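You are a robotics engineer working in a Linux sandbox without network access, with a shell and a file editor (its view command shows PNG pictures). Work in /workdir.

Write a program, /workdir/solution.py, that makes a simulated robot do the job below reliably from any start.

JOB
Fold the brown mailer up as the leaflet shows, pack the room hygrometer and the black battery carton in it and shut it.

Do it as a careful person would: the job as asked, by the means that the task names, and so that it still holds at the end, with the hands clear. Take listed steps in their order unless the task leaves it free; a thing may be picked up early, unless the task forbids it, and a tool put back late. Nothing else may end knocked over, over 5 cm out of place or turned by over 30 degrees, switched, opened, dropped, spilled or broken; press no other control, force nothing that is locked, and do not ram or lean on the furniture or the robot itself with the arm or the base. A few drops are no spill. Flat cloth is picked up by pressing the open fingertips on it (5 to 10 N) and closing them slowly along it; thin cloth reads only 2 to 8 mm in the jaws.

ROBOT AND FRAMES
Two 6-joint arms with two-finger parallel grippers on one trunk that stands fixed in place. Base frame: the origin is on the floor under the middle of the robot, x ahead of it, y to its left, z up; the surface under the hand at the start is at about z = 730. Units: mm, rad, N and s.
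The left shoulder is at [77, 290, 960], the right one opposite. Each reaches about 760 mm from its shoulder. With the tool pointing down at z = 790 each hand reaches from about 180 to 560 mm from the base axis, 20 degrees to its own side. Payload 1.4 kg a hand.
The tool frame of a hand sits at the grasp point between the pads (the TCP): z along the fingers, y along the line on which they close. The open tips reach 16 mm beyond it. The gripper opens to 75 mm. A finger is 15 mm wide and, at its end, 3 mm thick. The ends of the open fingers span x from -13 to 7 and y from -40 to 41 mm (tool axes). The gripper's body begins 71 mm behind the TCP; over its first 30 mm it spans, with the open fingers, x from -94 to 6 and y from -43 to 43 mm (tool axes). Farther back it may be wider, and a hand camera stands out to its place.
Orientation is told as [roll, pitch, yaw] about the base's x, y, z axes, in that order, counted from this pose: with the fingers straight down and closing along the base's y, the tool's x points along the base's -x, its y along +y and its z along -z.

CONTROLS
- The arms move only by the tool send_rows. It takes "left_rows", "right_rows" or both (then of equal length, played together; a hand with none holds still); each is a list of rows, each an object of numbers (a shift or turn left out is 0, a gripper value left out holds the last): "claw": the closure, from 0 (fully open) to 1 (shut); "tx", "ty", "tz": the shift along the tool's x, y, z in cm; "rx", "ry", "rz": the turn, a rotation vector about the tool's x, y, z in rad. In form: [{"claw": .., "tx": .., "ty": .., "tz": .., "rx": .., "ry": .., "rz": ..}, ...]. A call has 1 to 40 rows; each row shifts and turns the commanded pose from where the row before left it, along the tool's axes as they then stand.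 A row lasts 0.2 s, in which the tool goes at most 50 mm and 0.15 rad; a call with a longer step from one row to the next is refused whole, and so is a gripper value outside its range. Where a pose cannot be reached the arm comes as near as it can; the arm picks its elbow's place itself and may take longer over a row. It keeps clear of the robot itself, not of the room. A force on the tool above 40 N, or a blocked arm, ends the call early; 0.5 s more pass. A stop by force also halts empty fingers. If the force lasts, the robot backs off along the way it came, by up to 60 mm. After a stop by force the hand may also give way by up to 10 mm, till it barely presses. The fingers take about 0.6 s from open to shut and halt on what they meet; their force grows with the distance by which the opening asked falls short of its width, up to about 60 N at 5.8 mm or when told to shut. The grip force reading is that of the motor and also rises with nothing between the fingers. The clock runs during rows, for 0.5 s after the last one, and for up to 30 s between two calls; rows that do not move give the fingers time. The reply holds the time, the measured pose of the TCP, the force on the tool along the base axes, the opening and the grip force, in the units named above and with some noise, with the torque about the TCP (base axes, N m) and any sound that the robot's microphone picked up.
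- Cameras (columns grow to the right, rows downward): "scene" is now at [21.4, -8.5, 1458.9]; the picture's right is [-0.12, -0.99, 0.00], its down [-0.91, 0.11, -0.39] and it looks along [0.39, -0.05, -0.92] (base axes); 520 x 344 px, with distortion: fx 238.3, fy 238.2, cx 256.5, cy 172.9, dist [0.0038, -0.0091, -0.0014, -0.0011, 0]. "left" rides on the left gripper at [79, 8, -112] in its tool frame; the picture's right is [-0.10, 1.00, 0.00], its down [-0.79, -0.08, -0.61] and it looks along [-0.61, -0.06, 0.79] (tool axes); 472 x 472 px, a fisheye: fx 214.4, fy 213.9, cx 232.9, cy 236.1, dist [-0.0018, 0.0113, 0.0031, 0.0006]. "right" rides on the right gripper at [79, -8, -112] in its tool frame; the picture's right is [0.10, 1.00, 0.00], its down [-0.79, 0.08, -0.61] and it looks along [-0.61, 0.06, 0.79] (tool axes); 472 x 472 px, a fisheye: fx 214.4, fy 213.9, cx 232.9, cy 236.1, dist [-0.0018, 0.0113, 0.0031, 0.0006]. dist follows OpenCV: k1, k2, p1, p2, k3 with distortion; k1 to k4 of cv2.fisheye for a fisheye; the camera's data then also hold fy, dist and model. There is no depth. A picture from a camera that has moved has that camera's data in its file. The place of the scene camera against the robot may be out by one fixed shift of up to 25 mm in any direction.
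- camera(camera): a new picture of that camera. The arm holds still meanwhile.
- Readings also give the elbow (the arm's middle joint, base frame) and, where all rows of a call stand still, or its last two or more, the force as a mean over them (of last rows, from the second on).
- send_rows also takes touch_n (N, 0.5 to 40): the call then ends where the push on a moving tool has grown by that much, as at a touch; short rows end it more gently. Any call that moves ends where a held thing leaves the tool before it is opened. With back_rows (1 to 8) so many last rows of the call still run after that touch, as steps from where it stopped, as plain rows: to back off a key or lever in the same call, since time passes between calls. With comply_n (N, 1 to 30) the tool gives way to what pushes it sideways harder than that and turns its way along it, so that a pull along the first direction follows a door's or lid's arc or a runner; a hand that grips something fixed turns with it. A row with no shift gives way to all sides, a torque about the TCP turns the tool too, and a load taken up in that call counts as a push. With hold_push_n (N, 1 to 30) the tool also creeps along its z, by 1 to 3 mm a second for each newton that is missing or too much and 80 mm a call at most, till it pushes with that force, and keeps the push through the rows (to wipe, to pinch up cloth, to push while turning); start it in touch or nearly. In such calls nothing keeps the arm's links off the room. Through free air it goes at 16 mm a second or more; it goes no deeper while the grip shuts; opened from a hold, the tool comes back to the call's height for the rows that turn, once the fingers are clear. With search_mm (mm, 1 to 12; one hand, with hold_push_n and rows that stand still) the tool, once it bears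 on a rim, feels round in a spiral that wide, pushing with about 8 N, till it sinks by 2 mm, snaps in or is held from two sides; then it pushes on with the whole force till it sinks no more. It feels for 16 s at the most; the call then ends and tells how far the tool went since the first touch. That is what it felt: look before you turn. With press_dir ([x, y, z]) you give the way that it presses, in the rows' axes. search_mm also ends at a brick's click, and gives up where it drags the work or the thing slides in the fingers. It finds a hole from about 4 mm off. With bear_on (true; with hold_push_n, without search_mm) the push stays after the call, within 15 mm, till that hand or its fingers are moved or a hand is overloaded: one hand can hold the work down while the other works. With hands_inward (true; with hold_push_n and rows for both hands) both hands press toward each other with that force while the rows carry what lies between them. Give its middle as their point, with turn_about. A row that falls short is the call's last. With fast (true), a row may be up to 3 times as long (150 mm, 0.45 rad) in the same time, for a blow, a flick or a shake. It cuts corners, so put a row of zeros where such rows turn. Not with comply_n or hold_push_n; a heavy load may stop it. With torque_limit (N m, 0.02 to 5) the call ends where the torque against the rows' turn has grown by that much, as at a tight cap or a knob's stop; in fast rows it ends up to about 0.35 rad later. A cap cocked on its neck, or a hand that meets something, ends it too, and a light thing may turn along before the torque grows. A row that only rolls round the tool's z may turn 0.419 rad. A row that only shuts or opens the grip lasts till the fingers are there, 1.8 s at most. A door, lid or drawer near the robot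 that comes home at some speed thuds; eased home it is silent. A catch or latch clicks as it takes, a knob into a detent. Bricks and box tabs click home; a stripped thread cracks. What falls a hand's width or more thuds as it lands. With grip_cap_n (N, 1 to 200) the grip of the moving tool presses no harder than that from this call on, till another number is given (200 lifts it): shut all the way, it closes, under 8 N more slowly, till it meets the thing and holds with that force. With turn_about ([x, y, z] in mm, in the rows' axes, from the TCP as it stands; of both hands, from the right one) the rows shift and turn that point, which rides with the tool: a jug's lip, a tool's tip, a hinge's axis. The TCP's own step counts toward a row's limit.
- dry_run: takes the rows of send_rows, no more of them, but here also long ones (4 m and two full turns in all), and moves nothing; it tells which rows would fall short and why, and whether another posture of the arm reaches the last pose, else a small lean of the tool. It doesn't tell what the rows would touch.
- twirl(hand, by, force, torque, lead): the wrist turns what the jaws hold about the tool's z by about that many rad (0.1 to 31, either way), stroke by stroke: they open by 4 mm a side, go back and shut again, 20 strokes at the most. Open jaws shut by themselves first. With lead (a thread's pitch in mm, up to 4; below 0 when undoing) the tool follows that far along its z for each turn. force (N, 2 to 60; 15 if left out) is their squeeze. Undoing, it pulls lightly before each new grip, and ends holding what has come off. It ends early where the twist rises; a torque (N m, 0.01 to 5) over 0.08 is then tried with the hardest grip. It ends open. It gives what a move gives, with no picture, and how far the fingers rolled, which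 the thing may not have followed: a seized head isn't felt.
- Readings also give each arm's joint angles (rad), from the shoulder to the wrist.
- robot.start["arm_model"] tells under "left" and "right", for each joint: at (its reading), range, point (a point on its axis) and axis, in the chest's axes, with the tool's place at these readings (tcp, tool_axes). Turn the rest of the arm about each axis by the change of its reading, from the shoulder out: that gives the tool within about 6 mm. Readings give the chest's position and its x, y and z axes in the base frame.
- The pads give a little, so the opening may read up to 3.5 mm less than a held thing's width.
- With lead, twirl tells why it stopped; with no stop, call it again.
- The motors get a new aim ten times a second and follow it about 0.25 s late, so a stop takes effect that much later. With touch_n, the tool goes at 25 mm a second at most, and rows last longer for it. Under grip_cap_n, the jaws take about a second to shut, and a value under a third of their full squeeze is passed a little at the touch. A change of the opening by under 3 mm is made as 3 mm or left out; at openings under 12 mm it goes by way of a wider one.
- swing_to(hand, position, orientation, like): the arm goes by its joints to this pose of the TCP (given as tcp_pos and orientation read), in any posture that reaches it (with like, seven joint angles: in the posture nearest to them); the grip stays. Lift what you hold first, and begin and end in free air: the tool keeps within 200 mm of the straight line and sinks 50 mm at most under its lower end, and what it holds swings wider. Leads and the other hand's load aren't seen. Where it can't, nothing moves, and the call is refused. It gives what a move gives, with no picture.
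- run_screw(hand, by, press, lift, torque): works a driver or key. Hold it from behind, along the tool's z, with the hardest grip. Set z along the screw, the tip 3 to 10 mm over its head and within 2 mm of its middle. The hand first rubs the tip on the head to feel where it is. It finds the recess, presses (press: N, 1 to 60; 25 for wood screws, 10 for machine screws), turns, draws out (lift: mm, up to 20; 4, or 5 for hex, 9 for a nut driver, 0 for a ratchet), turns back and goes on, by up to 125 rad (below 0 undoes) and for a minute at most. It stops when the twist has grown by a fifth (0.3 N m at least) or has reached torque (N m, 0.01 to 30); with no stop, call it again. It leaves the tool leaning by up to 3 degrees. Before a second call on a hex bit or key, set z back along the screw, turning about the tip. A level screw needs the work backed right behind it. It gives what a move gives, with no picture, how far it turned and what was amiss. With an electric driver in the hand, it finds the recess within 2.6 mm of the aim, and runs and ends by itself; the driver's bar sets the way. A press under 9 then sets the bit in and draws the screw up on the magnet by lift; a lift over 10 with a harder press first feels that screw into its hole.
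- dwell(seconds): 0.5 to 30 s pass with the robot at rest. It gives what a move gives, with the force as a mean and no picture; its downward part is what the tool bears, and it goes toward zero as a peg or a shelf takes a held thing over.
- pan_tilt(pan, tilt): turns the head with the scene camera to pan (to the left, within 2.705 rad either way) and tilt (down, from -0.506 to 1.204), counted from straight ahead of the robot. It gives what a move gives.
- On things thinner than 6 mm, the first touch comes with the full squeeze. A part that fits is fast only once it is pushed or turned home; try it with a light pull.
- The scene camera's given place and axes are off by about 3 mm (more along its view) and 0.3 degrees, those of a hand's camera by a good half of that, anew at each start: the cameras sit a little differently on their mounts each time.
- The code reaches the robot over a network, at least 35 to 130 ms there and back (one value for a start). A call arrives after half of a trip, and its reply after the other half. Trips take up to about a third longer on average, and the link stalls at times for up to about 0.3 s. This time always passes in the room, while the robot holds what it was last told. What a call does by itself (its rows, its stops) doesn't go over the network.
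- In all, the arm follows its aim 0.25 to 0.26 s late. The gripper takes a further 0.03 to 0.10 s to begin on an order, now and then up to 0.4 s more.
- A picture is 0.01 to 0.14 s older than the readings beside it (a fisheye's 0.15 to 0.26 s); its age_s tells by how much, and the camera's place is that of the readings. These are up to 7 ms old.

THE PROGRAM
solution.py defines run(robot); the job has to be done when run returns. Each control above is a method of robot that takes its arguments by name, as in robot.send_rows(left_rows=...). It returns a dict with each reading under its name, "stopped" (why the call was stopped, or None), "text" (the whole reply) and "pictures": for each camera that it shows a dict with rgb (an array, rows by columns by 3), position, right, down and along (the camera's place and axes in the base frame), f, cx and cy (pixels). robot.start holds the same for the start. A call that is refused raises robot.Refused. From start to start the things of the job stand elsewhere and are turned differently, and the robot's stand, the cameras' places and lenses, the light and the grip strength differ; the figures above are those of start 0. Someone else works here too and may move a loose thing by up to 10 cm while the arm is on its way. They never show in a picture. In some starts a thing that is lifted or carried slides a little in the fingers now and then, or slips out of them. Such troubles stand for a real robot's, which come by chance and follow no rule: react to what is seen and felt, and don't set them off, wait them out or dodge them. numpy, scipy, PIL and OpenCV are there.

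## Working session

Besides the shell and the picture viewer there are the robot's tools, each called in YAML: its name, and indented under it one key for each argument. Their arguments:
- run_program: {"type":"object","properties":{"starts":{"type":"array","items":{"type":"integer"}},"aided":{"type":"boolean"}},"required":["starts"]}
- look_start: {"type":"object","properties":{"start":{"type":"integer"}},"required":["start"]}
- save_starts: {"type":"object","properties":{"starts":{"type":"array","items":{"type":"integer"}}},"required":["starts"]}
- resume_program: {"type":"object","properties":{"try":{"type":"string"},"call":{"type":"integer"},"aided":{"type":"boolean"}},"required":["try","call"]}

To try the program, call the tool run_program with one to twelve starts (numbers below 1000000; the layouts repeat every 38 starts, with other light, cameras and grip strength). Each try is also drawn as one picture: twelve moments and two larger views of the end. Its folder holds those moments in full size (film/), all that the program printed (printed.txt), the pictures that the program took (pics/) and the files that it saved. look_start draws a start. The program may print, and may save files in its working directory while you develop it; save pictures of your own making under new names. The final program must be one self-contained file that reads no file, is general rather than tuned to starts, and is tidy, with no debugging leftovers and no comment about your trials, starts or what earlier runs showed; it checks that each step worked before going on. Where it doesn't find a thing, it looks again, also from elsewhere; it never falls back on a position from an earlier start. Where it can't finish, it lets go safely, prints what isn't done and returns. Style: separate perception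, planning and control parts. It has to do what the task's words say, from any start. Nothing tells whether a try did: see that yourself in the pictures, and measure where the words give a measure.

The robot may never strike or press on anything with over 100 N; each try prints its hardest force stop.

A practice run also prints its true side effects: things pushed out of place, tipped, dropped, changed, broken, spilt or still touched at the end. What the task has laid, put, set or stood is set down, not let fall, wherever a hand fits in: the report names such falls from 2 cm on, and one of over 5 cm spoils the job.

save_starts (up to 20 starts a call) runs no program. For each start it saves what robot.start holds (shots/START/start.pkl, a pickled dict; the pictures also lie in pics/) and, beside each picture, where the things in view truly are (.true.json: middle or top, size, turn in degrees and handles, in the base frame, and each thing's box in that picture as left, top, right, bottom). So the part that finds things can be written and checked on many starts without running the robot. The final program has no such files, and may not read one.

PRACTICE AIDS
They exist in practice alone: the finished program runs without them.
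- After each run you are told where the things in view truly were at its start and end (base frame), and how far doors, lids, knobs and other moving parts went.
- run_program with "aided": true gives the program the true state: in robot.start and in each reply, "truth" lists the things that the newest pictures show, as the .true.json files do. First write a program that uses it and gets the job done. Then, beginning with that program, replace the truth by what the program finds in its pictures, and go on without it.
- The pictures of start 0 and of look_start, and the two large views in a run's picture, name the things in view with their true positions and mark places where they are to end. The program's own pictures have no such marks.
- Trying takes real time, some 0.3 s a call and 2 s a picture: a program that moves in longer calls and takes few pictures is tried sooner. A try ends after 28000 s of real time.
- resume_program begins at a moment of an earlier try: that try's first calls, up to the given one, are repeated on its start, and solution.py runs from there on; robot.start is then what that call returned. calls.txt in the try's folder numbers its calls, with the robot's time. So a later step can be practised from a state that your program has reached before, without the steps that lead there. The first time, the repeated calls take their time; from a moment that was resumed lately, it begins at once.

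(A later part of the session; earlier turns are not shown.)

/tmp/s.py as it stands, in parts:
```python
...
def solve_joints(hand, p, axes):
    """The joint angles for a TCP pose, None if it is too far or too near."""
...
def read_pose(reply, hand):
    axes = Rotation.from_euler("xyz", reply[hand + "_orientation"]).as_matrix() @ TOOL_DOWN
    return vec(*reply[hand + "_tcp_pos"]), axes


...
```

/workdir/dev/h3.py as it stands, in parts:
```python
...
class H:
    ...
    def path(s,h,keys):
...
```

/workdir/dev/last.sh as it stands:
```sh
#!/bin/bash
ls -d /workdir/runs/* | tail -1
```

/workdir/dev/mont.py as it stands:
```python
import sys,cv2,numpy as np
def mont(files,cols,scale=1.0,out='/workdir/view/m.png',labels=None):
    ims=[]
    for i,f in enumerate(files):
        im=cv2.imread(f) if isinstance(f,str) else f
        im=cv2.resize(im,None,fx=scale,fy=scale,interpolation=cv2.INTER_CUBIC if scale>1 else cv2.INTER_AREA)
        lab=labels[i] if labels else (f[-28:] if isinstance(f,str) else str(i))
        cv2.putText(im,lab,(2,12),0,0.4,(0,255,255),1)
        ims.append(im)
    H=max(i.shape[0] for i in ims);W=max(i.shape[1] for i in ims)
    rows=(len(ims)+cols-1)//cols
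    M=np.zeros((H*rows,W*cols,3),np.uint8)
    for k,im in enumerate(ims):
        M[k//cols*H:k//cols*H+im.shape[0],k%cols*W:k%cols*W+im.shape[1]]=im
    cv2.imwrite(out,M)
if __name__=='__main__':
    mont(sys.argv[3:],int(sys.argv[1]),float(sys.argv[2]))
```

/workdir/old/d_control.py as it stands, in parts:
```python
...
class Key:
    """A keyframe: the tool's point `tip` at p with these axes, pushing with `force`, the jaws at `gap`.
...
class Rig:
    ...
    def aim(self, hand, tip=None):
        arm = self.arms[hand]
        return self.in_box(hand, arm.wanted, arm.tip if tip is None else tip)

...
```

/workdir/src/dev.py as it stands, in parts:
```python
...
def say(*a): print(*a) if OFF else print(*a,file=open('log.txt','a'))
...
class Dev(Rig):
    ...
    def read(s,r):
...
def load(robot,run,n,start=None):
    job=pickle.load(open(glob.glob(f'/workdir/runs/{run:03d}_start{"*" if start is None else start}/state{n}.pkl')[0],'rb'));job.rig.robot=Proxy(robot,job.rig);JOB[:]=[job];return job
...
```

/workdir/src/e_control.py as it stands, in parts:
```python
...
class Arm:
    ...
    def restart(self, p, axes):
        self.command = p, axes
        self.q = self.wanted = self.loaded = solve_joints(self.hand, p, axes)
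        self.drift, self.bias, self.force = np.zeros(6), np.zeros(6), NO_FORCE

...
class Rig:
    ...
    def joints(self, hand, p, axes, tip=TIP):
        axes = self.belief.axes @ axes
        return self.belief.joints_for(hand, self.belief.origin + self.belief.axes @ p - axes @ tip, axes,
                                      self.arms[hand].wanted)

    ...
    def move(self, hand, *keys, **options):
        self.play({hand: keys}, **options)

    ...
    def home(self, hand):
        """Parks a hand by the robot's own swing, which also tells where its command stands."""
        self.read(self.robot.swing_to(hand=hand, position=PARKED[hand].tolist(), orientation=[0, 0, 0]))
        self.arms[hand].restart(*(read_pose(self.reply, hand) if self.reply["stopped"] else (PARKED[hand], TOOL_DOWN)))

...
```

```bash
cd /workdir; python3 - <<'E'
import pickle,numpy as np
np.set_printoptions(precision=3,suppress=True,linewidth=200)
f=open('runs/082_start24/joints.pkl','rb')
while 1:
    try: n,at,h,w,l,d,q,F,Fr,c=pickle.load(f)
    except EOFError: break
    if n in(153,155,156,158,159,171,173,184) and h=='right': print(n,at,'\n w',w,'\n q',q,'\n c',c,F,Fr)
E
sed -n '155,160p' runs/082_start24/calls.txt | cut -c1-300; grep -n '^15[5-9] ' runs/082_start24/log.txt | cut -c1-330
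```

```text
153 press_front:213 
 w [ 0.672  0.602  1.701  0.788  1.181 -0.925] 
 q [ 0.673  0.601  1.71   0.784  1.184 -0.923] 
 c [ 0.669  0.623  1.689  0.799  1.171 -0.935] [0. 0. 0.] [-3.7, -2.2, 0.2]
155 press_front:214 
 w [ 0.55   1.256  0.955  1.392  0.962 -1.142] 
 q [ 0.546  1.235  0.957  1.371  0.959 -1.111] 
 c [ 0.528  1.36   0.944  1.165  1.087 -1.235] [  5.995   0.238 -20.   ] [-0.1, 0.5, -0.1]
156 press_front:214 
 w [ 0.55   1.256  0.955  1.392  0.962 -1.142] 
 q [ 0.544  1.247  0.939  1.369  0.963 -1.105] 
 c [ 0.528  1.36   0.944  1.165  1.087 -1.235] [  5.995   0.238 -20.   ] [0.5, -1.1, 7.1]
158 let_go:24 
 w [ 0.476  1.214  0.786  1.506  0.995 -1.136] 
 q [ 0.479  1.209  0.808  1.353  1.004 -1.153] 
 c [ 0.473  1.19   0.776  1.517  1.005 -1.142] [0. 0. 0.] [3.2, 2.2, -2.7]
159 rise:40 
 w [ 0.473  1.036  0.88   1.506  0.993 -1.098] 
 q [ 0.477  1.034  0.914  1.387  1.005 -1.12 ] 
 c [ 0.47   1.013  0.892  1.517  0.993 -1.088] [0. 0. 0.] [4.7, 3.5, -1.9]
171 press_front:214 
 w [ 0.474  1.434  0.45   1.483  1.026 -1.176] 
 q [ 0.521  1.265  0.637  1.315  1.095 -1.124] 
 c [ 0.45   1.554  0.473  1.29   1.139 -1.248] [  5.971   0.586 -20.   ] [2.3, 1.3, 4.1]
173 let_go:24 
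 w [ 0.47   1.248  0.45   1.484  1.104 -1.164] 
 q [ 0.482  1.267  0.506  1.22   1.129 -1.168] 
 c [ 0.467  1.222  0.438  1.495  1.114 -1.174] [0. 0. 0.] [2.9, 1.8, -1.6]
184 press_front:213 
 w [ 0.505  1.216  0.572  1.412  1.212 -1.234] 
 q [ 0.509  1.22   0.585  1.275  1.215 -1.229] 
 c [ 0.508  1.242  0.56   1.423  1.202 -1.244] [0. 0. 0.] [-7.3, -3.8, -1.1]
155 257.7 s send_rows
156 260.4 s send_rows
157 261.2 s swing_to
158 269.3 s send_rows
159 270.9 s send_rows
160 274.4 s send_rows
181:155 press_front:214 r 66,-24,8 e-4,7,5 F-1,0,0 g12 box-5,30,2,y-1 F=124  ['stopped in row 25 (right hand): the held thing left the tool']
182:156 press_front:214 l -470,-94,243 e-1,-1,2 F0,1,1 g75 r 66,-20,5 e-4,10,2 F1,0,7 g12 box-5,35,1,y-1   ['stopped in row 8 (right hand): the arm was blocked (hand on ']
184:157 press_front:214 l -479,-99,223 e-10,-6,-18 r1,4,-1 F-1,3,1 g75 r 66,-21,5 e0,0,0 F0,-1,6 g12 box-5,35,1,y-1   
185:158 let_go:24 r 70,44,31 e-13,27,-19 r7,3,1 F-2,3,-3 g74 box-1,88,2,y4 F=78 CLEAR 194,422,2 
186:159 rise:40 r 71,28,92 e-7,18,-18 r5,2,1 F-3,5,-2 g74 box-1,88,2,y4 F=75 CLEAR 224,415,2 
```

```bash
cd /workdir; ls runs/082_start24/film; ls runs/082_start24/fit18*; python3 dev/mont.py 3 0.6 runs/082_start24/fit185r.jpg runs/082_start24/fit186s.jpg runs/082_start24/fit154r.jpg; cat dev/coll.py | head -40
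```

```text
00_0s.png
01_24s.png
02_49s.png
03_74s.png
04_98s.png
05_124s.png
06_156s.png
07_202s.png
08_252s.png
09_309s.png
10_341s.png
11_420s.png
runs/082_start24/fit182r.jpg
runs/082_start24/fit185r.jpg
runs/082_start24/fit186r.jpg
runs/082_start24/fit186s.jpg
runs/082_start24/fit188r.jpg
from kin import *
X=np.load('/workdir/dev/coll.npy');S=X[:-6].reshape(-1,4);E=X[-6:]
def sph(h,q):
    p,R,P,A=chain(h,q);R=R*np.array([1,SIDE[h],1])
    return np.r_[p+S[:,:3]@R.T,[P[3],(P[3]+P[4])/2,P[3]*.75+P[2]*.25,P[3]*.5+P[2]*.5]],np.r_[S[:,3],E[0],E[1],E[2],E[2]]
def dbody(h,q):
    c,r=sph(h,q);a=c[:,0]-E[3];b=np.maximum(c[:,2]-E[4],E[5]-c[:,2])
    return (np.hypot(np.maximum(a,0),np.maximum(b,0))+np.minimum(np.maximum(a,b),0)-r).min()
def darm(ql,qr):
    c,r=sph('left',ql);c2,r2=sph('right',qr)
    return (np.linalg.norm(c[:,None]-c2[None],axis=-1)-r[:,None]-r2).min()
```

View /workdir/view/m.png

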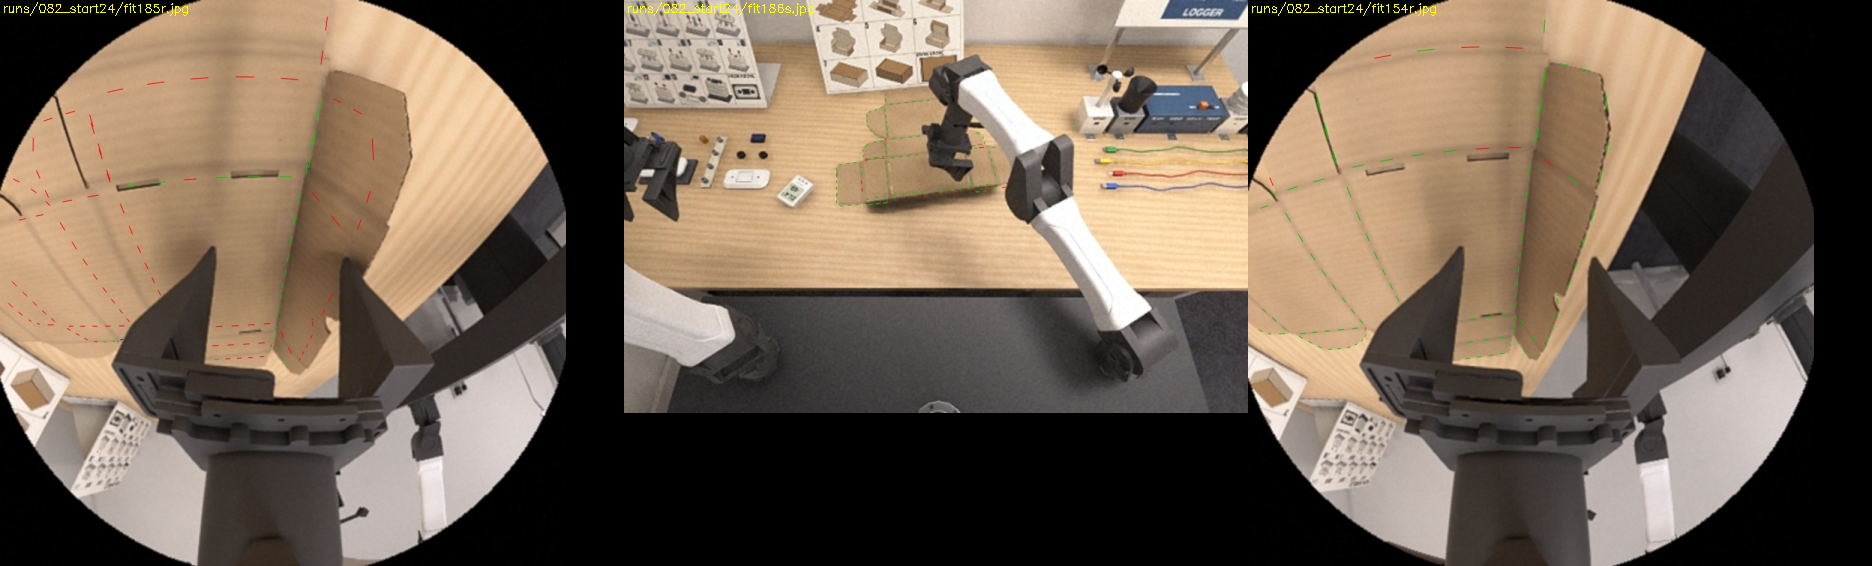

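```bash
cd /workdir; python3 - <<'E'
import pickle,numpy as np,glob
np.set_printoptions(precision=2,suppress=True,linewidth=200)
R=[]
for fn in sorted(glob.glob('runs/*/joints.pkl')):
    f=open(fn,'rb')
    while 1:
        try: r=pickle.load(f)
        except EOFError: break
        if len(r)<10 or r[9] is None: continue
        n,at,h,w,l,d,q,F,Fr,c=r
        if abs(w[3])>1.15 or abs(q[3])>1.15: R.append((w[3],fn[5:16],n,at,h[0],w,q[3]-c[3],np.linalg.norm(F)))
R.sort(key=lambda r:r[0])
for r in R[:8]+R[-45:]: print(*r[1:6],round(r[6],3),round(r[7]))
E
python3 - <<'E'
import pickle,glob
s=pickle.load(open(glob.glob('/workdir/shots/*/start.pkl')[0],'rb'))
for j in s['arm_model']['right']['joints'] if 'joints' in s['arm_model']['right'] else s['arm_model']['right']: print(j)
E
```

```text
078_start24 307 crease_tuck:401 r [ 0.56  0.22  2.78 -1.36  1.18 -1.48] 0.011 0
082_start2/ 304 let_go:24 r [ 0.08  0.1   2.94 -1.35  0.78 -1.4 ] -0.007 0
082_start2/ 303 crease_tuck:537 r [ 0.25  0.3   2.76 -1.35  0.96 -1.48] 0.007 0
082_start2/ 327 let_go:24 r [ 0.08  0.11  2.91 -1.33  0.75 -1.43] -0.01 0
088_start2/ 258 crease_tuck:564 r [ 0.24  0.26  2.8  -1.33  0.93 -1.49] 0.025 0
082_start2/ 326 crease_tuck:537 r [ 0.25  0.3   2.75 -1.32  0.94 -1.49] 0.005 0
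076_start33 258 crease_tuck:401 r [ 0.71  0.3   2.68 -1.3   1.39 -1.45] 0.0 0
078_start9/ 274 crease_tuck:401 r [ 0.51  0.3   2.71 -1.3   1.29 -1.41] -0.018 0
088_start2/ 255 crease_tuck:560 r [ 0.06  0.6   1.06  1.44  0.71 -1.47] 0.013 0
078_start24 298 fold_wings:134 l [-0.6   0.22  1.56  1.44  1.51 -0.57] 0.002 0
082_start24 45 <lambda>:43 l [-0.6   0.23  1.56  1.44  1.5  -0.57] -0.031 0
082_start24 46 <lambda>:43 l [-0.6   0.23  1.56  1.44  1.5  -0.57] -0.117 0
078_start24 286 fold_wings:134 l [-0.6   0.22  1.57  1.44  1.51 -0.58] 0.005 0
082_start24 165 take_stock:80 l [-0.61  0.22  1.56  1.44  1.5  -0.57] -0.013 0
086_start2/ 255 crease_tuck:557 r [ 0.06  0.6   1.06  1.44  0.71 -1.47] 0.011 0
082_start24 107 raise_front:55 l [-0.6   0.22  1.56  1.44  1.51 -0.57] 0.005 0
078_start24 255 pack:109 l [-0.6   0.21  1.57  1.44  1.51 -0.57] -0.003 0
082_start24 209 raise_front:55 l [-0.6   0.21  1.57  1.44  1.5  -0.57] -0.015 0
082_start24 51 take_stock:80 l [-0.6   0.22  1.56  1.44  1.51 -0.56] -0.009 0
078_start24 229 pack:109 l [-0.6   0.21  1.57  1.45  1.5  -0.57] 0.009 0
080_start9/ 70 flatten_fro:208 l [ 0.4   1.21  1.    1.45  0.8  -1.15] 0.047 8
082_start24 180 take_stock:80 l [-0.61  0.22  1.56  1.45  1.5  -0.57] -0.007 0
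082_start24 156 press_front:214 l [-0.6   0.22  1.56  1.45  1.51 -0.57] -0.002 0
082_start24 157 press_front:214 l [-0.6   0.22  1.56  1.45  1.51 -0.57] -0.137 0
082_start24 138 raise_front:55 l [-0.6   0.22  1.56  1.45  1.51 -0.57] -0.013 0
082_start24 197 take_stock:80 l [-0.61  0.22  1.56  1.45  1.5  -0.57] -0.007 0
082_start24 92 raise_front:55 l [-0.6   0.22  1.56  1.45  1.51 -0.57] -0.014 0
082_start2/ 254 crease_tuck:532 r [ 0.06  0.61  1.04  1.46  0.71 -1.48] -0.013 0
083_start2/ 254 run:10 r [ 0.06  0.61  1.04  1.46  0.71 -1.48] -0.014 0
080_start5/ 128 flatten_fro:208 l [ 0.21  1.12  1.11  1.46  1.02 -1.51] 0.071 8
078_start27 173 overfold_fr:148 l [ 0.35  1.19  1.17  1.47  0.86 -1.31] 0.086 8
080_start16 103 flatten_fro:208 r [ 0.43  1.29  0.77  1.47  0.85 -1.11] 0.01 8
080_start27 55 flatten_fro:208 r [ 0.39  1.23  1.03  1.47  0.78 -1.14] 0.052 8
078_start24 90 overfold_fr:148 l [ 0.32  1.21  1.12  1.48  0.71 -1.14] 0.061 8
080_start5/ 137 flatten_fro:208 l [ 0.21  1.15  1.01  1.48  1.04 -1.55] 0.056 8
080_start27 64 flatten_fro:208 r [ 0.41  1.24  0.96  1.48  0.83 -1.13] 0.055 8
082_start24 171 press_front:214 r [ 0.47  1.43  0.45  1.48  1.03 -1.18] 0.024 21
080_start9/ 88 flatten_fro:208 l [ 0.4   1.28  0.7   1.48  0.95 -1.25] 0.045 8
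082_start24 44 rise:40 l [ 0.43  0.86  1.28  1.48  0.9  -0.9 ] -0.04 0
082_start24 173 let_go:24 r [ 0.47  1.25  0.45  1.48  1.1  -1.16] -0.275 0
080_start27 73 flatten_fro:208 r [ 0.41  1.24  0.89  1.49  0.87 -1.16] 0.065 8
080_start24 88 flatten_fro:208 l [ 0.34  1.2   0.95  1.49  0.84 -1.17] 0.057 8
078_start9/ 58 overfold_fr:148 l [ 0.39  1.25  0.99  1.49  0.77 -1.18] 0.032 8
082_start24 190 let_go:24 r [ 0.48  1.13  0.51  1.51  1.21 -1.23] -0.224 0
082_start24 158 let_go:24 r [ 0.48  1.21  0.79  1.51  1.   -1.14] -0.164 0
082_start24 227 let_go:24 r [ 0.43  1.22  0.78  1.51  0.97 -1.09] -0.167 0
080_start5/ 73 pinch_front:177 l [ 0.3   1.13  1.16  1.51  1.1  -1.36] -0.015 7
082_start2/ 230 fold_wing:496 r [-0.13  0.78  0.98  1.51  0.76 -1.38] -0.021 0
082_start2/ 238 hold_lid:485 r [-0.05  0.59  1.07  1.51  0.76 -1.63] -0.021 0
082_start24 159 rise:40 r [ 0.47  1.04  0.88  1.51  0.99 -1.1 ] -0.13 0
082_start24 191 rise:40 r [ 0.48  1.08  0.53  1.51  1.21 -1.22] -0.225 0
082_start24 228 rise:40 r [ 0.43  1.05  0.86  1.51  0.97 -1.06] -0.136 0
082_start27 243 overlook:62 l [0.94 0.91 0.67 1.51 1.59 0.89] -0.01 0
at
range
point
axis
slides
tcp
tool_axes
```

```bash
cd /workdir; cat > solution.py <<'E'
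import sys; sys.path.insert(0,'/workdir/src')
from dev import *
@guard
def run(robot):
    job=load(robot,82,152,24); rig=job.rig; rig.n=156
    say(robot.start['text'])
    rig.hands=['right']
    rig.read(robot.start)
    for h in SIDE: rig.arms[h].restart(*read_pose(rig.reply,h))
    A=rig.arms['right'];A.gap=12
    def show(): say('   q-c',np.round(100*(A.q-solve_joints('right',*A.command))),rig.reply['right_force'])
    rig.move('right',Key(),rest=3);show()
    rig.move('right',Key(gap=70,rows=3),rest=3);show()
    rig.move('right',Key(rig.aim('right')[0]+40*UP),rest=3);show()
    rig.home('left');show()
    rig.move('right',Key(rig.aim('right')[0]+40*UP),rest=3);show()
E
```

```text
(no output)
```

resume_program:
  try: "082_start24"
  call: 156
  aided: true

```text
start 24: the program ran to its end; ended at 268 s after 5 calls; force stops 1, the hardest at 40 N; side effects: none; picture: runs/089_start24/film.png
truly, at the start (base frame, mm): brown mailer middle [359.0, 28.0, 731.0], turned -87.0 degrees; room hygrometer middle [452.0, 359.0, 740.0], turned 58.0 degrees; brown mailer inside top [363.0, 28.0, 733.0], turned -87.0 degrees; black battery carton middle [382.0, -278.0, 738.0], turned 76.0 degrees; brown mailer left wall top middle [348.0, 202.0, 731.0], turned to 0.0 degrees (shut 90.0, open 0.0); brown mailer left outer wall middle [351.0, 167.0, 731.0], turned to 0.0 degrees (shut 90.0, open 0.0); brown mailer left inner wall middle [346.0, 236.0, 731.0], turned to 0.0 degrees (shut 90.0, open 0.0); brown mailer left front ear middle [254.0, 156.0, 731.0], turned to -0.0 degrees (shut 90.0, open 0.0); brown mailer left back ear middle [447.0, 168.0, 731.0], turned to 0.0 degrees (shut 90.0, open 0.0); brown mailer right front ear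 middle [270.0, -113.0, 731.0], turned to -0.0 degrees (shut 90.0, open 0.0); brown mailer right wall top middle [369.0, -147.0, 731.0], turned to 0.0 degrees (shut 90.0, open 0.0); brown mailer right outer wall middle [367.0, -112.0, 731.0], turned to 0.0 degrees (shut 90.0, open 0.0); brown mailer right inner wall middle [371.0, -181.0, 731.0], turned to 0.0 degrees (shut 90.0, open 0.0); brown mailer right back ear middle [463.0, -101.0, 731.0], turned to 0.0 degrees (shut 90.0, open 0.0); brown mailer front wall middle [261.0, 22.0, 731.0], turned to 0.0 degrees (shut 90.0, open 0.0); brown mailer back wall middle [457.0, 34.0, 731.0], turned to -0.0 degrees (shut 90.0, open 0.0)
truly, at the end (base frame, mm): brown mailer middle [436.0, 30.0, 732.0], turned -88.0 degrees; room hygrometer middle [452.0, 359.0, 740.0], turned 58.0 degrees; brown mailer inside top [440.0, 30.0, 733.0], turned -88.0 degrees; black battery carton middle [382.0, -278.0, 738.0], turned 76.0 degrees; brown mailer right front ear middle [367.0, -107.0, 761.0], turned to -0.4 degrees (shut 90.0, open 0.0); brown mailer front wall middle [362.0, 27.0, 762.0], turned to 75.0 degrees (shut 90.0, open 0.0); brown mailer right outer wall middle [442.0, -110.0, 732.0], turned to 0.0 degrees (shut 90.0, open 0.0); brown mailer right wall top middle [443.0, -145.0, 732.0], turned to 0.1 degrees (shut 90.0, open 0.0); brown mailer right inner wall middle [444.0, -179.0, 732.0], turned to 0.0 degrees (shut 90.0, open 0.0); brown mailer right back ear middle [538.0, -101.0, 732.0], turned to 0.2 degrees (shut 90.0, open 0.0); brown mailer back wall middle [534.0, 34.0, 732.0], turned to -0.0 degrees (shut 90.0, open 0.0); brown mailer left front ear middle [357.0, 162.0, 761.0], turned to -0.4 degrees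 (shut 90.0, open 0.0); brown mailer left outer wall middle [431.0, 170.0, 732.0], turned to 0.1 degrees (shut 90.0, open 0.0); brown mailer left wall top middle [430.0, 205.0, 732.0], turned to 0.0 degrees (shut 90.0, open 0.0); brown mailer right lid wing middle [637.0, -83.0, 732.0], turned to 0.2 degrees (shut 90.0, open 0.0); brown mailer left back ear middle [528.0, 169.0, 732.0], turned to 0.3 degrees (shut 90.0, open 0.0)
truly, parts that move: brown mailer left wall top turns from 90 (shut) to 0 (open) degrees: 0 at the start, 0 to 0 on the way, 0 at the end; brown mailer left outer wall turns from 90 (shut) to 0 (open) degrees: 0 at the start, 0 to 0.1 on the way, 0.1 at the end; brown mailer left inner wall turns from 90 (shut) to 0 (open) degrees: 0 at the start, 0 to 0 on the way, -0 at the end; brown mailer left front ear turns from 90 (shut) to 0 (open) degrees: -0 at the start, -0.4 to -0 on the way, -0.4 at the end; brown mailer left back ear turns from 90 (shut) to 0 (open) degrees: 0 at the start, 0 to 0.3 on the way, 0.3 at the end; brown mailer right front ear turns from 90 (shut) to 0 (open) degrees: -0 at the start, -0.4 to -0 on the way, -0.4 at the end; brown mailer right wall top turns from 90 (shut) to 0 (open) degrees: 0 at the start, 0 to 0.1 on the way, 0.1 at the end; brown mailer right outer wall turns from 90 (shut) to 0 (open) degrees: 0 at the start, 0 to 0.2 on the way, 0 at the end
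```

```bash
cd /workdir; cat $(sh dev/last.sh)/log.txt | cut -c1-400
```

```text
time_s: 260.4
left_tcp_pos: [276.1, 466.3, 989.8]
left_orientation: [-0.098, 0.042, 0.035]
left_force: [0.7, 0.5, 0.6]
left_mean force: [-0.1, -0.3, -1.17]
left_wrist_torque: [0.01, 0.02, 0.04]
left_finger_gap: 74.9
left_finger_force: 0.0
left_joint angles: [-0.606, 0.223, 0.0, 1.55, 1.456, 1.511, -0.571]
left_elbow: [125.2, 344.9, 1217.0]
right_tcp_pos: [363.9, -42.8, 746.2]
right_orientation: [0.668, -0.291, 1.416]
right_force: [-0.3, -1.0, 7.4]
right_mean force: [-19.01, -8.02, 29.08]
right_wrist_torque: [0.27, -0.5, 0.1]
right_finger_gap: 11.9
right_finger_force: 0.0
right_joint angles: [0.545, 1.244, 0.0, 0.944, 1.365, 0.963, -1.105]
right_elbow: [290.9, -160.2, 1044.9]
left joints allow a turn about the tool's z of: [1.396, -2.793]
right joints allow a turn about the tool's z of: [3.316, -0.873]
chest position: [-0.1, -0.3, 959.9]
chest axes: [[1.0, 0.0, 0.0002], [0.0, 1.0, 0.0001], [-0.0002, -0.0001, 1.0]]
head pan, tilt: [0.002, 1.098]
stops so far: 2, the hardest at 40 N
stopped in row 8 (right hand): the arm was blocked (hand on something outside); the commanded pose is now the measured one
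156 pinch_front:178 r 68,-34,10 e5,31,-77 r-41,0,-1 F1,0,7 g12 box1,2,2,y-0   ['stopped in row 8 (right hand): the arm was blocked (hand on ']
157 run:12 r 68,-34,10 e0,0,0 F-1,0,6 g12 box-4,32,1,y-1 F=124  
   q-c [ 0. -0.  0. -0. -0.  0.] [0.1, 0.7, 6.3]
158 run:13 r 59,-34,27 e-9,0,17 r0,1,-3 F3,-8,10 g69 box-12,51,1,y-0 F=75  
   q-c [ 0. -4.  2. -0. -4.  5.] [-7.9, -3.6, 9.7]
159 run:14 r 64,-25,34 e-4,8,-16 r3,2,0 F0,-2,-2 g70 box-12,53,2,y-0   
   q-c [-0.  3.  3. -9. -0. -1.] [-1.7, -0.1, -1.8]
160 run:14 r 64,-25,34 e-4,8,-16 r3,2,0 F0,-1,-2 g70 box-12,53,2,y-0   
   q-c [-0.  3.  3. -9. -0. -1.] [-0.8, 0.3, -2.3]
161 run:16 r 60,-18,73 e-8,16,-17 r5,3,1 F-3,3,-2 g70 box-12,53,2,y-0  CLEAR 185,397,2 
   q-c [  0.   1.   3. -13.   0.  -4.] [3.2, 2.8, -1.5]
END 161 lt=0 lo=0 li=-0 lfe=-0 lbe=0 rfe=-0 rt=0 ro=0 ri=0 rbe=0 F=75 B=-0 lw=0 L=0 rw=0
```

```bash
cd /workdir; cat > /tmp/q.py <<'E'
import os,sys;os.environ['OFF']='1';sys.path.insert(0,'/workdir/src')
from dev import *
np.set_printoptions(precision=3)
for d in sorted(glob.glob('runs/08[02]_start*')):
    fs=sorted(glob.glob(d+'/pic*.pkl'))
    b=pickle.load(open(fs[-1],'rb'))['belief']
    print(d,*(np.round(100*b.mean[b.ERROR[h]][:6]).astype(int) for h in SIDE))
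for n in (24,2):
    s=pickle.load(open(f'/workdir/shots/{n}/start.pkl','rb'))
    print(n,s['arm_model']['right']['range'])
f=open('runs/082_start24/joints.pkl','rb')
while 1:
    try: n,at,h,w,l,d,q,F,Fr,c=pickle.load(f)
    except EOFError: break
    if h=='right' and c is not None and (c[3]>1.2 or q[3]>1.2): print(n,at,np.round(q,2),np.round(100*(q-c)).astype(int),round(norm(F)))
E
python3 /tmp/q.py
```

```text
runs/080_start16 [ 1 -3  2 -3  2  1] [ 0  1  1  4 -1 -2]
runs/080_start2 [0 0 0 0 0 0] [ 0  0 -2  2  3 -4]
runs/080_start24 [ 1 -1  1 -8  6 -2] [0 1 1 8 2 1]
runs/080_start27 [-1  0  1 -3 -3  4] [ 1  1  0  1  1 -5]
runs/080_start5 [ 2 -3  3  3  1  4] [ 0 -2  2  2  0  2]
runs/080_start9 [ 0  1 -1  2  2 -3] [ 1  0  1  0  2 -3]
runs/082_start16 [ 1  0  2 -5  1  1] [-1  0  3  2 -1 -2]
runs/082_start2 [-1  0  1  5 -3  6] [ 2  1 -1  0  3 -3]
runs/082_start24 [  2   0   1 -10   6  -1] [ 1 -2  1 10  2  2]
runs/082_start27 [ 0  0  1 -4 -3  6] [ 1  0  1  0  2 -4]
24 [[-2.58309, 3.01942], [-1.53589, 2.05949], [0.0, 0.0], [0.03491, 3.05433], [-1.53589, 1.53589], [0.03491, 3.10669], [-2.05949, 2.05949]]
2 [[-2.58309, 3.01942], [-1.53589, 2.05949], [0.0, 0.0], [0.03491, 3.05433], [-1.53589, 1.53589], [0.03491, 3.10669], [-2.05949, 2.05949]]
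1 survey:34 [-0.62  0.15  1.64  1.36  1.57 -0.61] [ 0  1 -1 -1 -1  1] 0
32 raise_front:55 [-0.67  0.1   1.67  1.28  1.55 -0.67] [ 0  2  1 -1 -1  1] 0
54 take_stock:80 [-0.66  0.1   1.65  1.28  1.56 -0.66] [ 0  2 -1 -1  0  2] 0
119 pinch_front:177 [ 0.58  1.16  1.08  1.26  1.02 -1.13] [ 1 -2  2 -2 -1  1] 7
150 pinch_front:177 [ 0.58  1.16  1.09  1.28  1.   -1.1 ] [ 1 -4  2  2 -1  2] 7
155 press_front:214 [ 0.55  1.23  0.96  1.37  0.96 -1.11] [  2 -13   1  21 -13  12] 21
156 press_front:214 [ 0.54  1.25  0.94  1.37  0.96 -1.1 ] [  2 -11  -1  20 -12  13] 21
157 press_front:214 [ 0.54  1.25  0.94  1.37  0.96 -1.1 ] [0 0 0 0 0 0] 0
158 let_go:24 [ 0.48  1.21  0.81  1.35  1.   -1.15] [  1   2   3 -16   0  -1] 0
159 rise:40 [ 0.48  1.03  0.91  1.39  1.   -1.12] [  1   2   2 -13   1  -3] 0
160 <lambda>:43 [-0.68  0.13  1.68  1.24  1.54 -0.72] [ 0  3  1 -4 -2 -4] 0
161 <lambda>:43 [-0.62  0.14  1.69  1.27  1.56 -0.64] [ 6  5  2  0 -1  5] 0
168 take_stock:80 [-0.68  0.1   1.64  1.28  1.54 -0.68] [ 0  1 -1 -1  0  2] 0
171 press_front:214 [ 0.52  1.27  0.64  1.31  1.1  -1.12] [  7 -29  16   2  -4  12] 21
172 press_front:214 [ 0.52  1.26  0.69  1.31  1.1  -1.13] [ 0  0  5 -1  1  0] 0
173 let_go:24 [ 0.48  1.27  0.51  1.22  1.13 -1.17] [  1   4   7 -28   1   1] 0
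174 rise:40 [ 0.48  1.11  0.49  1.26  1.12 -1.16] [ 0 -5  5 -7 -1 -1] 0
175 <lambda>:43 [-0.71  0.08  1.72  1.21  1.47 -0.71] [-3  0  4 -6 -8 -4] 0
176 <lambda>:43 [-0.62  0.14  1.72  1.27  1.55 -0.64] [5 5 4 0 0 4] 0
183 take_stock:80 [-0.68  0.1   1.67  1.28  1.55 -0.68] [ 0  2 -1 -1  0  1] 0
184 press_front:213 [ 0.51  1.22  0.59  1.28  1.22 -1.23] [  0  -2   2 -15   1   2] 0
187 press_front:213 [ 0.51  1.16  0.67  1.33  1.21 -1.19] [-1  3 -4  1  1 -1] 0
189 press_front:213 [ 0.51  1.16  0.68  1.33  1.21 -1.19] [-1  3 -2  0  1 -1] 0
190 let_go:24 [ 0.48  1.13  0.57  1.3   1.21 -1.23] [  1   2   4 -22  -1   1] 0
191 rise:40 [ 0.48  1.07  0.56  1.3   1.21 -1.23] [  0   2   0 -22  -1  -2] 0
192 <lambda>:43 [-0.65  0.12  1.65  1.28  1.59 -0.68] [ 0  2 -1  1 -1 -1] 0
193 <lambda>:43 [-0.62  0.13  1.69  1.28  1.58 -0.64] [ 4  3  3  1 -2  3] 0
200 take_stock:80 [-0.68  0.12  1.62  1.3   1.55 -0.68] [ 0  1 -1 -1  0  1] 0
220 pinch_front:177 [ 0.55  1.19  1.04  1.27  0.99 -1.07] [ 1 -5  3  1 -2  1] 7
225 press_front:214 [ 0.51  1.25  0.93  1.37  0.94 -1.06] [  2 -16   7  17 -14  14] 21
226 press_front:214 [ 0.51  1.25  0.95  1.37  0.95 -1.07] [0 0 2 0 1 0] 0
227 let_go:24 [ 0.44  1.21  0.8   1.35  1.   -1.1 ] [  1   2   4 -17   2   0] 0
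228 rise:40 [ 0.44  1.04  0.9   1.38  1.   -1.07] [  1   1   3 -14   3  -2] 0
229 <lambda>:43 [-0.67  0.11  1.66  1.26  1.55 -0.71] [ 1  1  0 -2 -1 -3] 0
230 <lambda>:43 [-0.62  0.14  1.69  1.28  1.56 -0.64] [6 4 3 0 0 5] 0
```

```bash
cd /workdir; wc -l src/*.py; cat src/a_geometry.py
```

```text
   169 src/a_geometry.py
   397 src/b_fit.py
   144 src/c_find.py
   312 src/d_plan.py
   170 src/dev.py
   266 src/e_control.py
   600 src/f_steps.py
   199 src/g_job.py
  2257 total
"""Folds the brown mailer, packs the hygrometer and the battery carton in it and shuts it.

Lengths are in mm and fold angles in degrees. The box frame lies on the table under the middle of
the mailer's bottom: u to the right, v toward the lid, z up.
"""
import re

import cv2
import numpy as np
from scipy.ndimage import gaussian_filter1d, maximum_filter1d
from scipy.optimize import least_squares
from scipy.spatial.transform import Rotation

# ============================================================================================
# Geometry: rotations, the arms, the mailer
# ============================================================================================

rad, deg, norm = np.radians, np.degrees, np.linalg.norm


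def vec(*values):
    return np.array(values, float)


def turn(rotvec):
    return cv2.Rodrigues(np.array(rotvec, float))[0]


def rotvec_of(matrix):
    return Rotation.from_matrix(matrix).as_rotvec()


def about(axis, angle):
    """The rotation by an angle in degrees."""
    return turn(np.array(axis, float) * rad(angle))


def wrapped(angle, period=360):
    return (angle + period / 2) % period - period / 2


X, Y, UP = np.eye(3)
TABLE_Z = 730.0
SIDE = {"left": 1.0, "right": -1.0}
OTHER = {"left": "right", "right": "left"}
TOOL_DOWN = np.diag([-1.0, 1.0, -1.0])
TOOL_IN_WRIST = np.array([[0, 0, 1.0], [0, 1, 0], [-1, 0, 0]])
JOINT_LOW = vec(-2.583, -1.536, 0.42, -1.536, 0.035, -2.059)
JOINT_HIGH = vec(3.019, 2.059, 3.054, 1.536, 3.107, 2.059)
UPPER_ARM, FOREARM, FOREARM_KINK = 264.0, np.hypot(244.9, 60), np.arctan2(60, 244.9)


def shoulder(hand):
    return vec(60, 300 * SIDE[hand], 960)


def chain(hand, q):
    """TCP, tool axes, and a point and the axis of each joint."""
    s = SIDE[hand]
    r1 = turn(-s * q[0] * UP)
    r2 = r1 @ turn(q[1] * Y)
    r3 = r2 @ turn((q[2] - np.pi / 2) * Y)
    r4 = r3 @ turn(q[3] * Y)
    r5 = r4 @ turn(s * (q[4] - np.pi / 2) * UP)
    r6 = r5 @ turn(-s * q[5] * X)
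    links = [shoulder(hand), 20 * r1[:, 0], UPPER_ARM * r2[:, 2], r3 @ [244.9, 0, 60], 74 * r4[:, 0], np.zeros(3)]
    points = np.cumsum(links, axis=0)
    axes = np.array([-s * UP, r1[:, 1], r1[:, 1], r1[:, 1], s * r4[:, 2], -s * r5[:, 0]])
    return points[-1] + r6 @ [166.3, 0, -44], r6 @ TOOL_IN_WRIST, points, axes


def solve_joints(hand, p, axes):
    """The joint angles for a TCP pose, None if it is too far or too near."""
    s = SIDE[hand]
    wrist = p - 44 * axes[:, 0] - 166.3 * axes[:, 2] - shoulder(hand)
    bearing = np.arctan2(wrist[1], wrist[0])
    r1 = turn(bearing * UP)
    along, wrist = r1.T @ axes[:, 2], r1.T @ wrist
    pitch = (np.arctan2(-along[2], along[0]) + np.pi / 2) % (2 * np.pi) - np.pi / 2
    yaw = np.arcsin(np.clip(along[1], -1, 1))
    out, rise = wrist[0] - 20 - 74 * np.cos(pitch), wrist[2] + 74 * np.sin(pitch)
    span = np.hypot(out, rise)
    at_shoulder = (UPPER_ARM**2 + span**2 - FOREARM**2) / (2 * UPPER_ARM * span)
    at_elbow = (UPPER_ARM**2 + FOREARM**2 - span**2) / (2 * UPPER_ARM * FOREARM)
    if max(abs(at_shoulder), abs(at_elbow)) > 1:
        return None
    q2 = np.pi / 2 - np.arctan2(rise, out) - np.arccos(at_shoulder)
    q3 = np.pi - np.arccos(at_elbow) + FOREARM_KINK
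    roll = (r1 @ turn(pitch * Y) @ turn(yaw * UP)).T @ axes @ TOOL_IN_WRIST.T
    return vec(-s * bearing, q2, q3, pitch - q2 - q3 + np.pi / 2, np.pi / 2 + s * yaw,
               -s * np.arctan2(roll[2, 1], roll[1, 1]))


def joint_margin(q):
    """How far the joints are from their limits, in rad; 200 mm of reach left in the elbow count as 1."""
    if q is None:
        return -1.0
    stretched, span = np.sqrt(UPPER_ARM**2 + FOREARM**2 + 2 * UPPER_ARM * FOREARM * np.cos(vec(JOINT_LOW[2], q[2]) - FOREARM_KINK))
    return min((q - JOINT_LOW).min(), (JOINT_HIGH - q).min(), (stretched - span) / 200)


def read_pose(reply, hand):
    axes = Rotation.from_euler("xyz", reply[hand + "_orientation"]).as_matrix() @ TOOL_DOWN
    return vec(*reply[hand + "_tcp_pos"]), axes


def tool(yaw=0.0, lean_u=0.0, lean_v=0.0):
    """Tool axes in the box frame. At yaw 0 the camera is in front and the jaws close along u;
    the leans are the degrees by which the fingers point toward +u and +v."""
    return turn(rad(vec(lean_v, -lean_u, 0))) @ about(UP, yaw) @ np.array([[0, -1, 0], [-1, 0, 0], [0, 0, -1.0]])


CARD = 2.8
HALF_LENGTH, HALF_WIDTH, WALL, LID = 108.3, 66.5, 63.0, 129.6
EAR_U, WING_U = 104.9, 97.1


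def die_line():
    """name -> (parent, outline on the flat blank). An outline runs anticlockwise and its panel
    hangs on the line from its last point to its first. F, B: front and back wall; L: lid; T: tuck
    flap; after l or r: fe, be: ears; o, t, i: outer wall, wall top, inner wall; w: lid wing."""
    panels = {
        "base": (None, [(-108.3, -66.5), (108.3, -66.5), (108.3, 66.5), (-108.3, 66.5)]),
        "F": ("base", [(-104.9, -66.5), (-104.9, -129.6), (-11, -129.6), (0, -119), (11, -129.6),
                       (104.9, -129.6), (104.9, -66.5)]),
        "B": ("base", [(104.9, 66.5), (104.9, 129.4), (-104.9, 129.4), (-104.9, 66.5)]),
        "L": ("B", [(97.1, 129.4), (97.1, 259), (-97.1, 259), (-97.1, 129.4)]),
        "T": ("L", [(93, 259), (93, 294), (87, 309), (72, 315), (-72, 315), (-87, 309), (-93, 294), (-93, 259)]),
    }
    ear = [(104.9, 70), (165, 70), (168, 72), (168, 111), (143, 125), (104.9, 127.5)]
    right = {
        "be": ("B", ear),
        "fe": ("F", [(u, -v) for u, v in ear[::-1]]),
        "o": ("base", [(108.3, -67.8), (171.3, -67.8), (171.3, 67.8), (108.3, 67.8)]),
        "t": ("o", [(171.3, -64), (178.1, -64), (178.1, 64), (171.3, 64)]),
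        "i": ("t", [(178.1, -64), (240, -62), (240, 62), (178.1, 64)]),
        "w": ("L", [(97.1, 131.5), (112, 136), (126, 146), (138, 160), (147, 177), (152, 195), (152, 233),
                    (97.1, 252)]),
    }
    for side, sign in (("r", 1), ("l", -1)):
        for name, (parent, outline) in right.items():
            mirrored = [(sign * u, v) for u, v in outline][::sign]
            panels[side + name] = (parent if parent in panels else side + parent, mirrored)
    return panels


PANELS = die_line()
NAMES = list(PANELS)
INDEX = {name: i for i, name in enumerate(NAMES)}
FOLDS = NAMES[1:]


def panel_frames(folds):
    """Rotation and shift of each panel from the flat blank's middle plane into the box frame."""
    turns, shifts = [np.eye(3)], [UP * CARD / 2]
    for name in FOLDS:
        parent, outline = PANELS[name]
        a, b, k = vec(*outline[-1], 0), vec(*outline[0], 0), INDEX[parent]
        fold = about((b - a) / norm(b - a), folds.get(name, 0.0))
        turns.append(turns[k] @ fold)
        shifts.append(shifts[k] + turns[k] @ (a - fold @ a))
    return np.array(turns), np.array(shifts)


def on_panel(name, folds, u, v, off=0.0):
    """Where a point of the flat blank lies once folded; off is toward the inside of the box."""
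    turns, shifts = panel_frames(folds)
    return turns[INDEX[name]] @ vec(u, v, off) + shifts[INDEX[name]]
```

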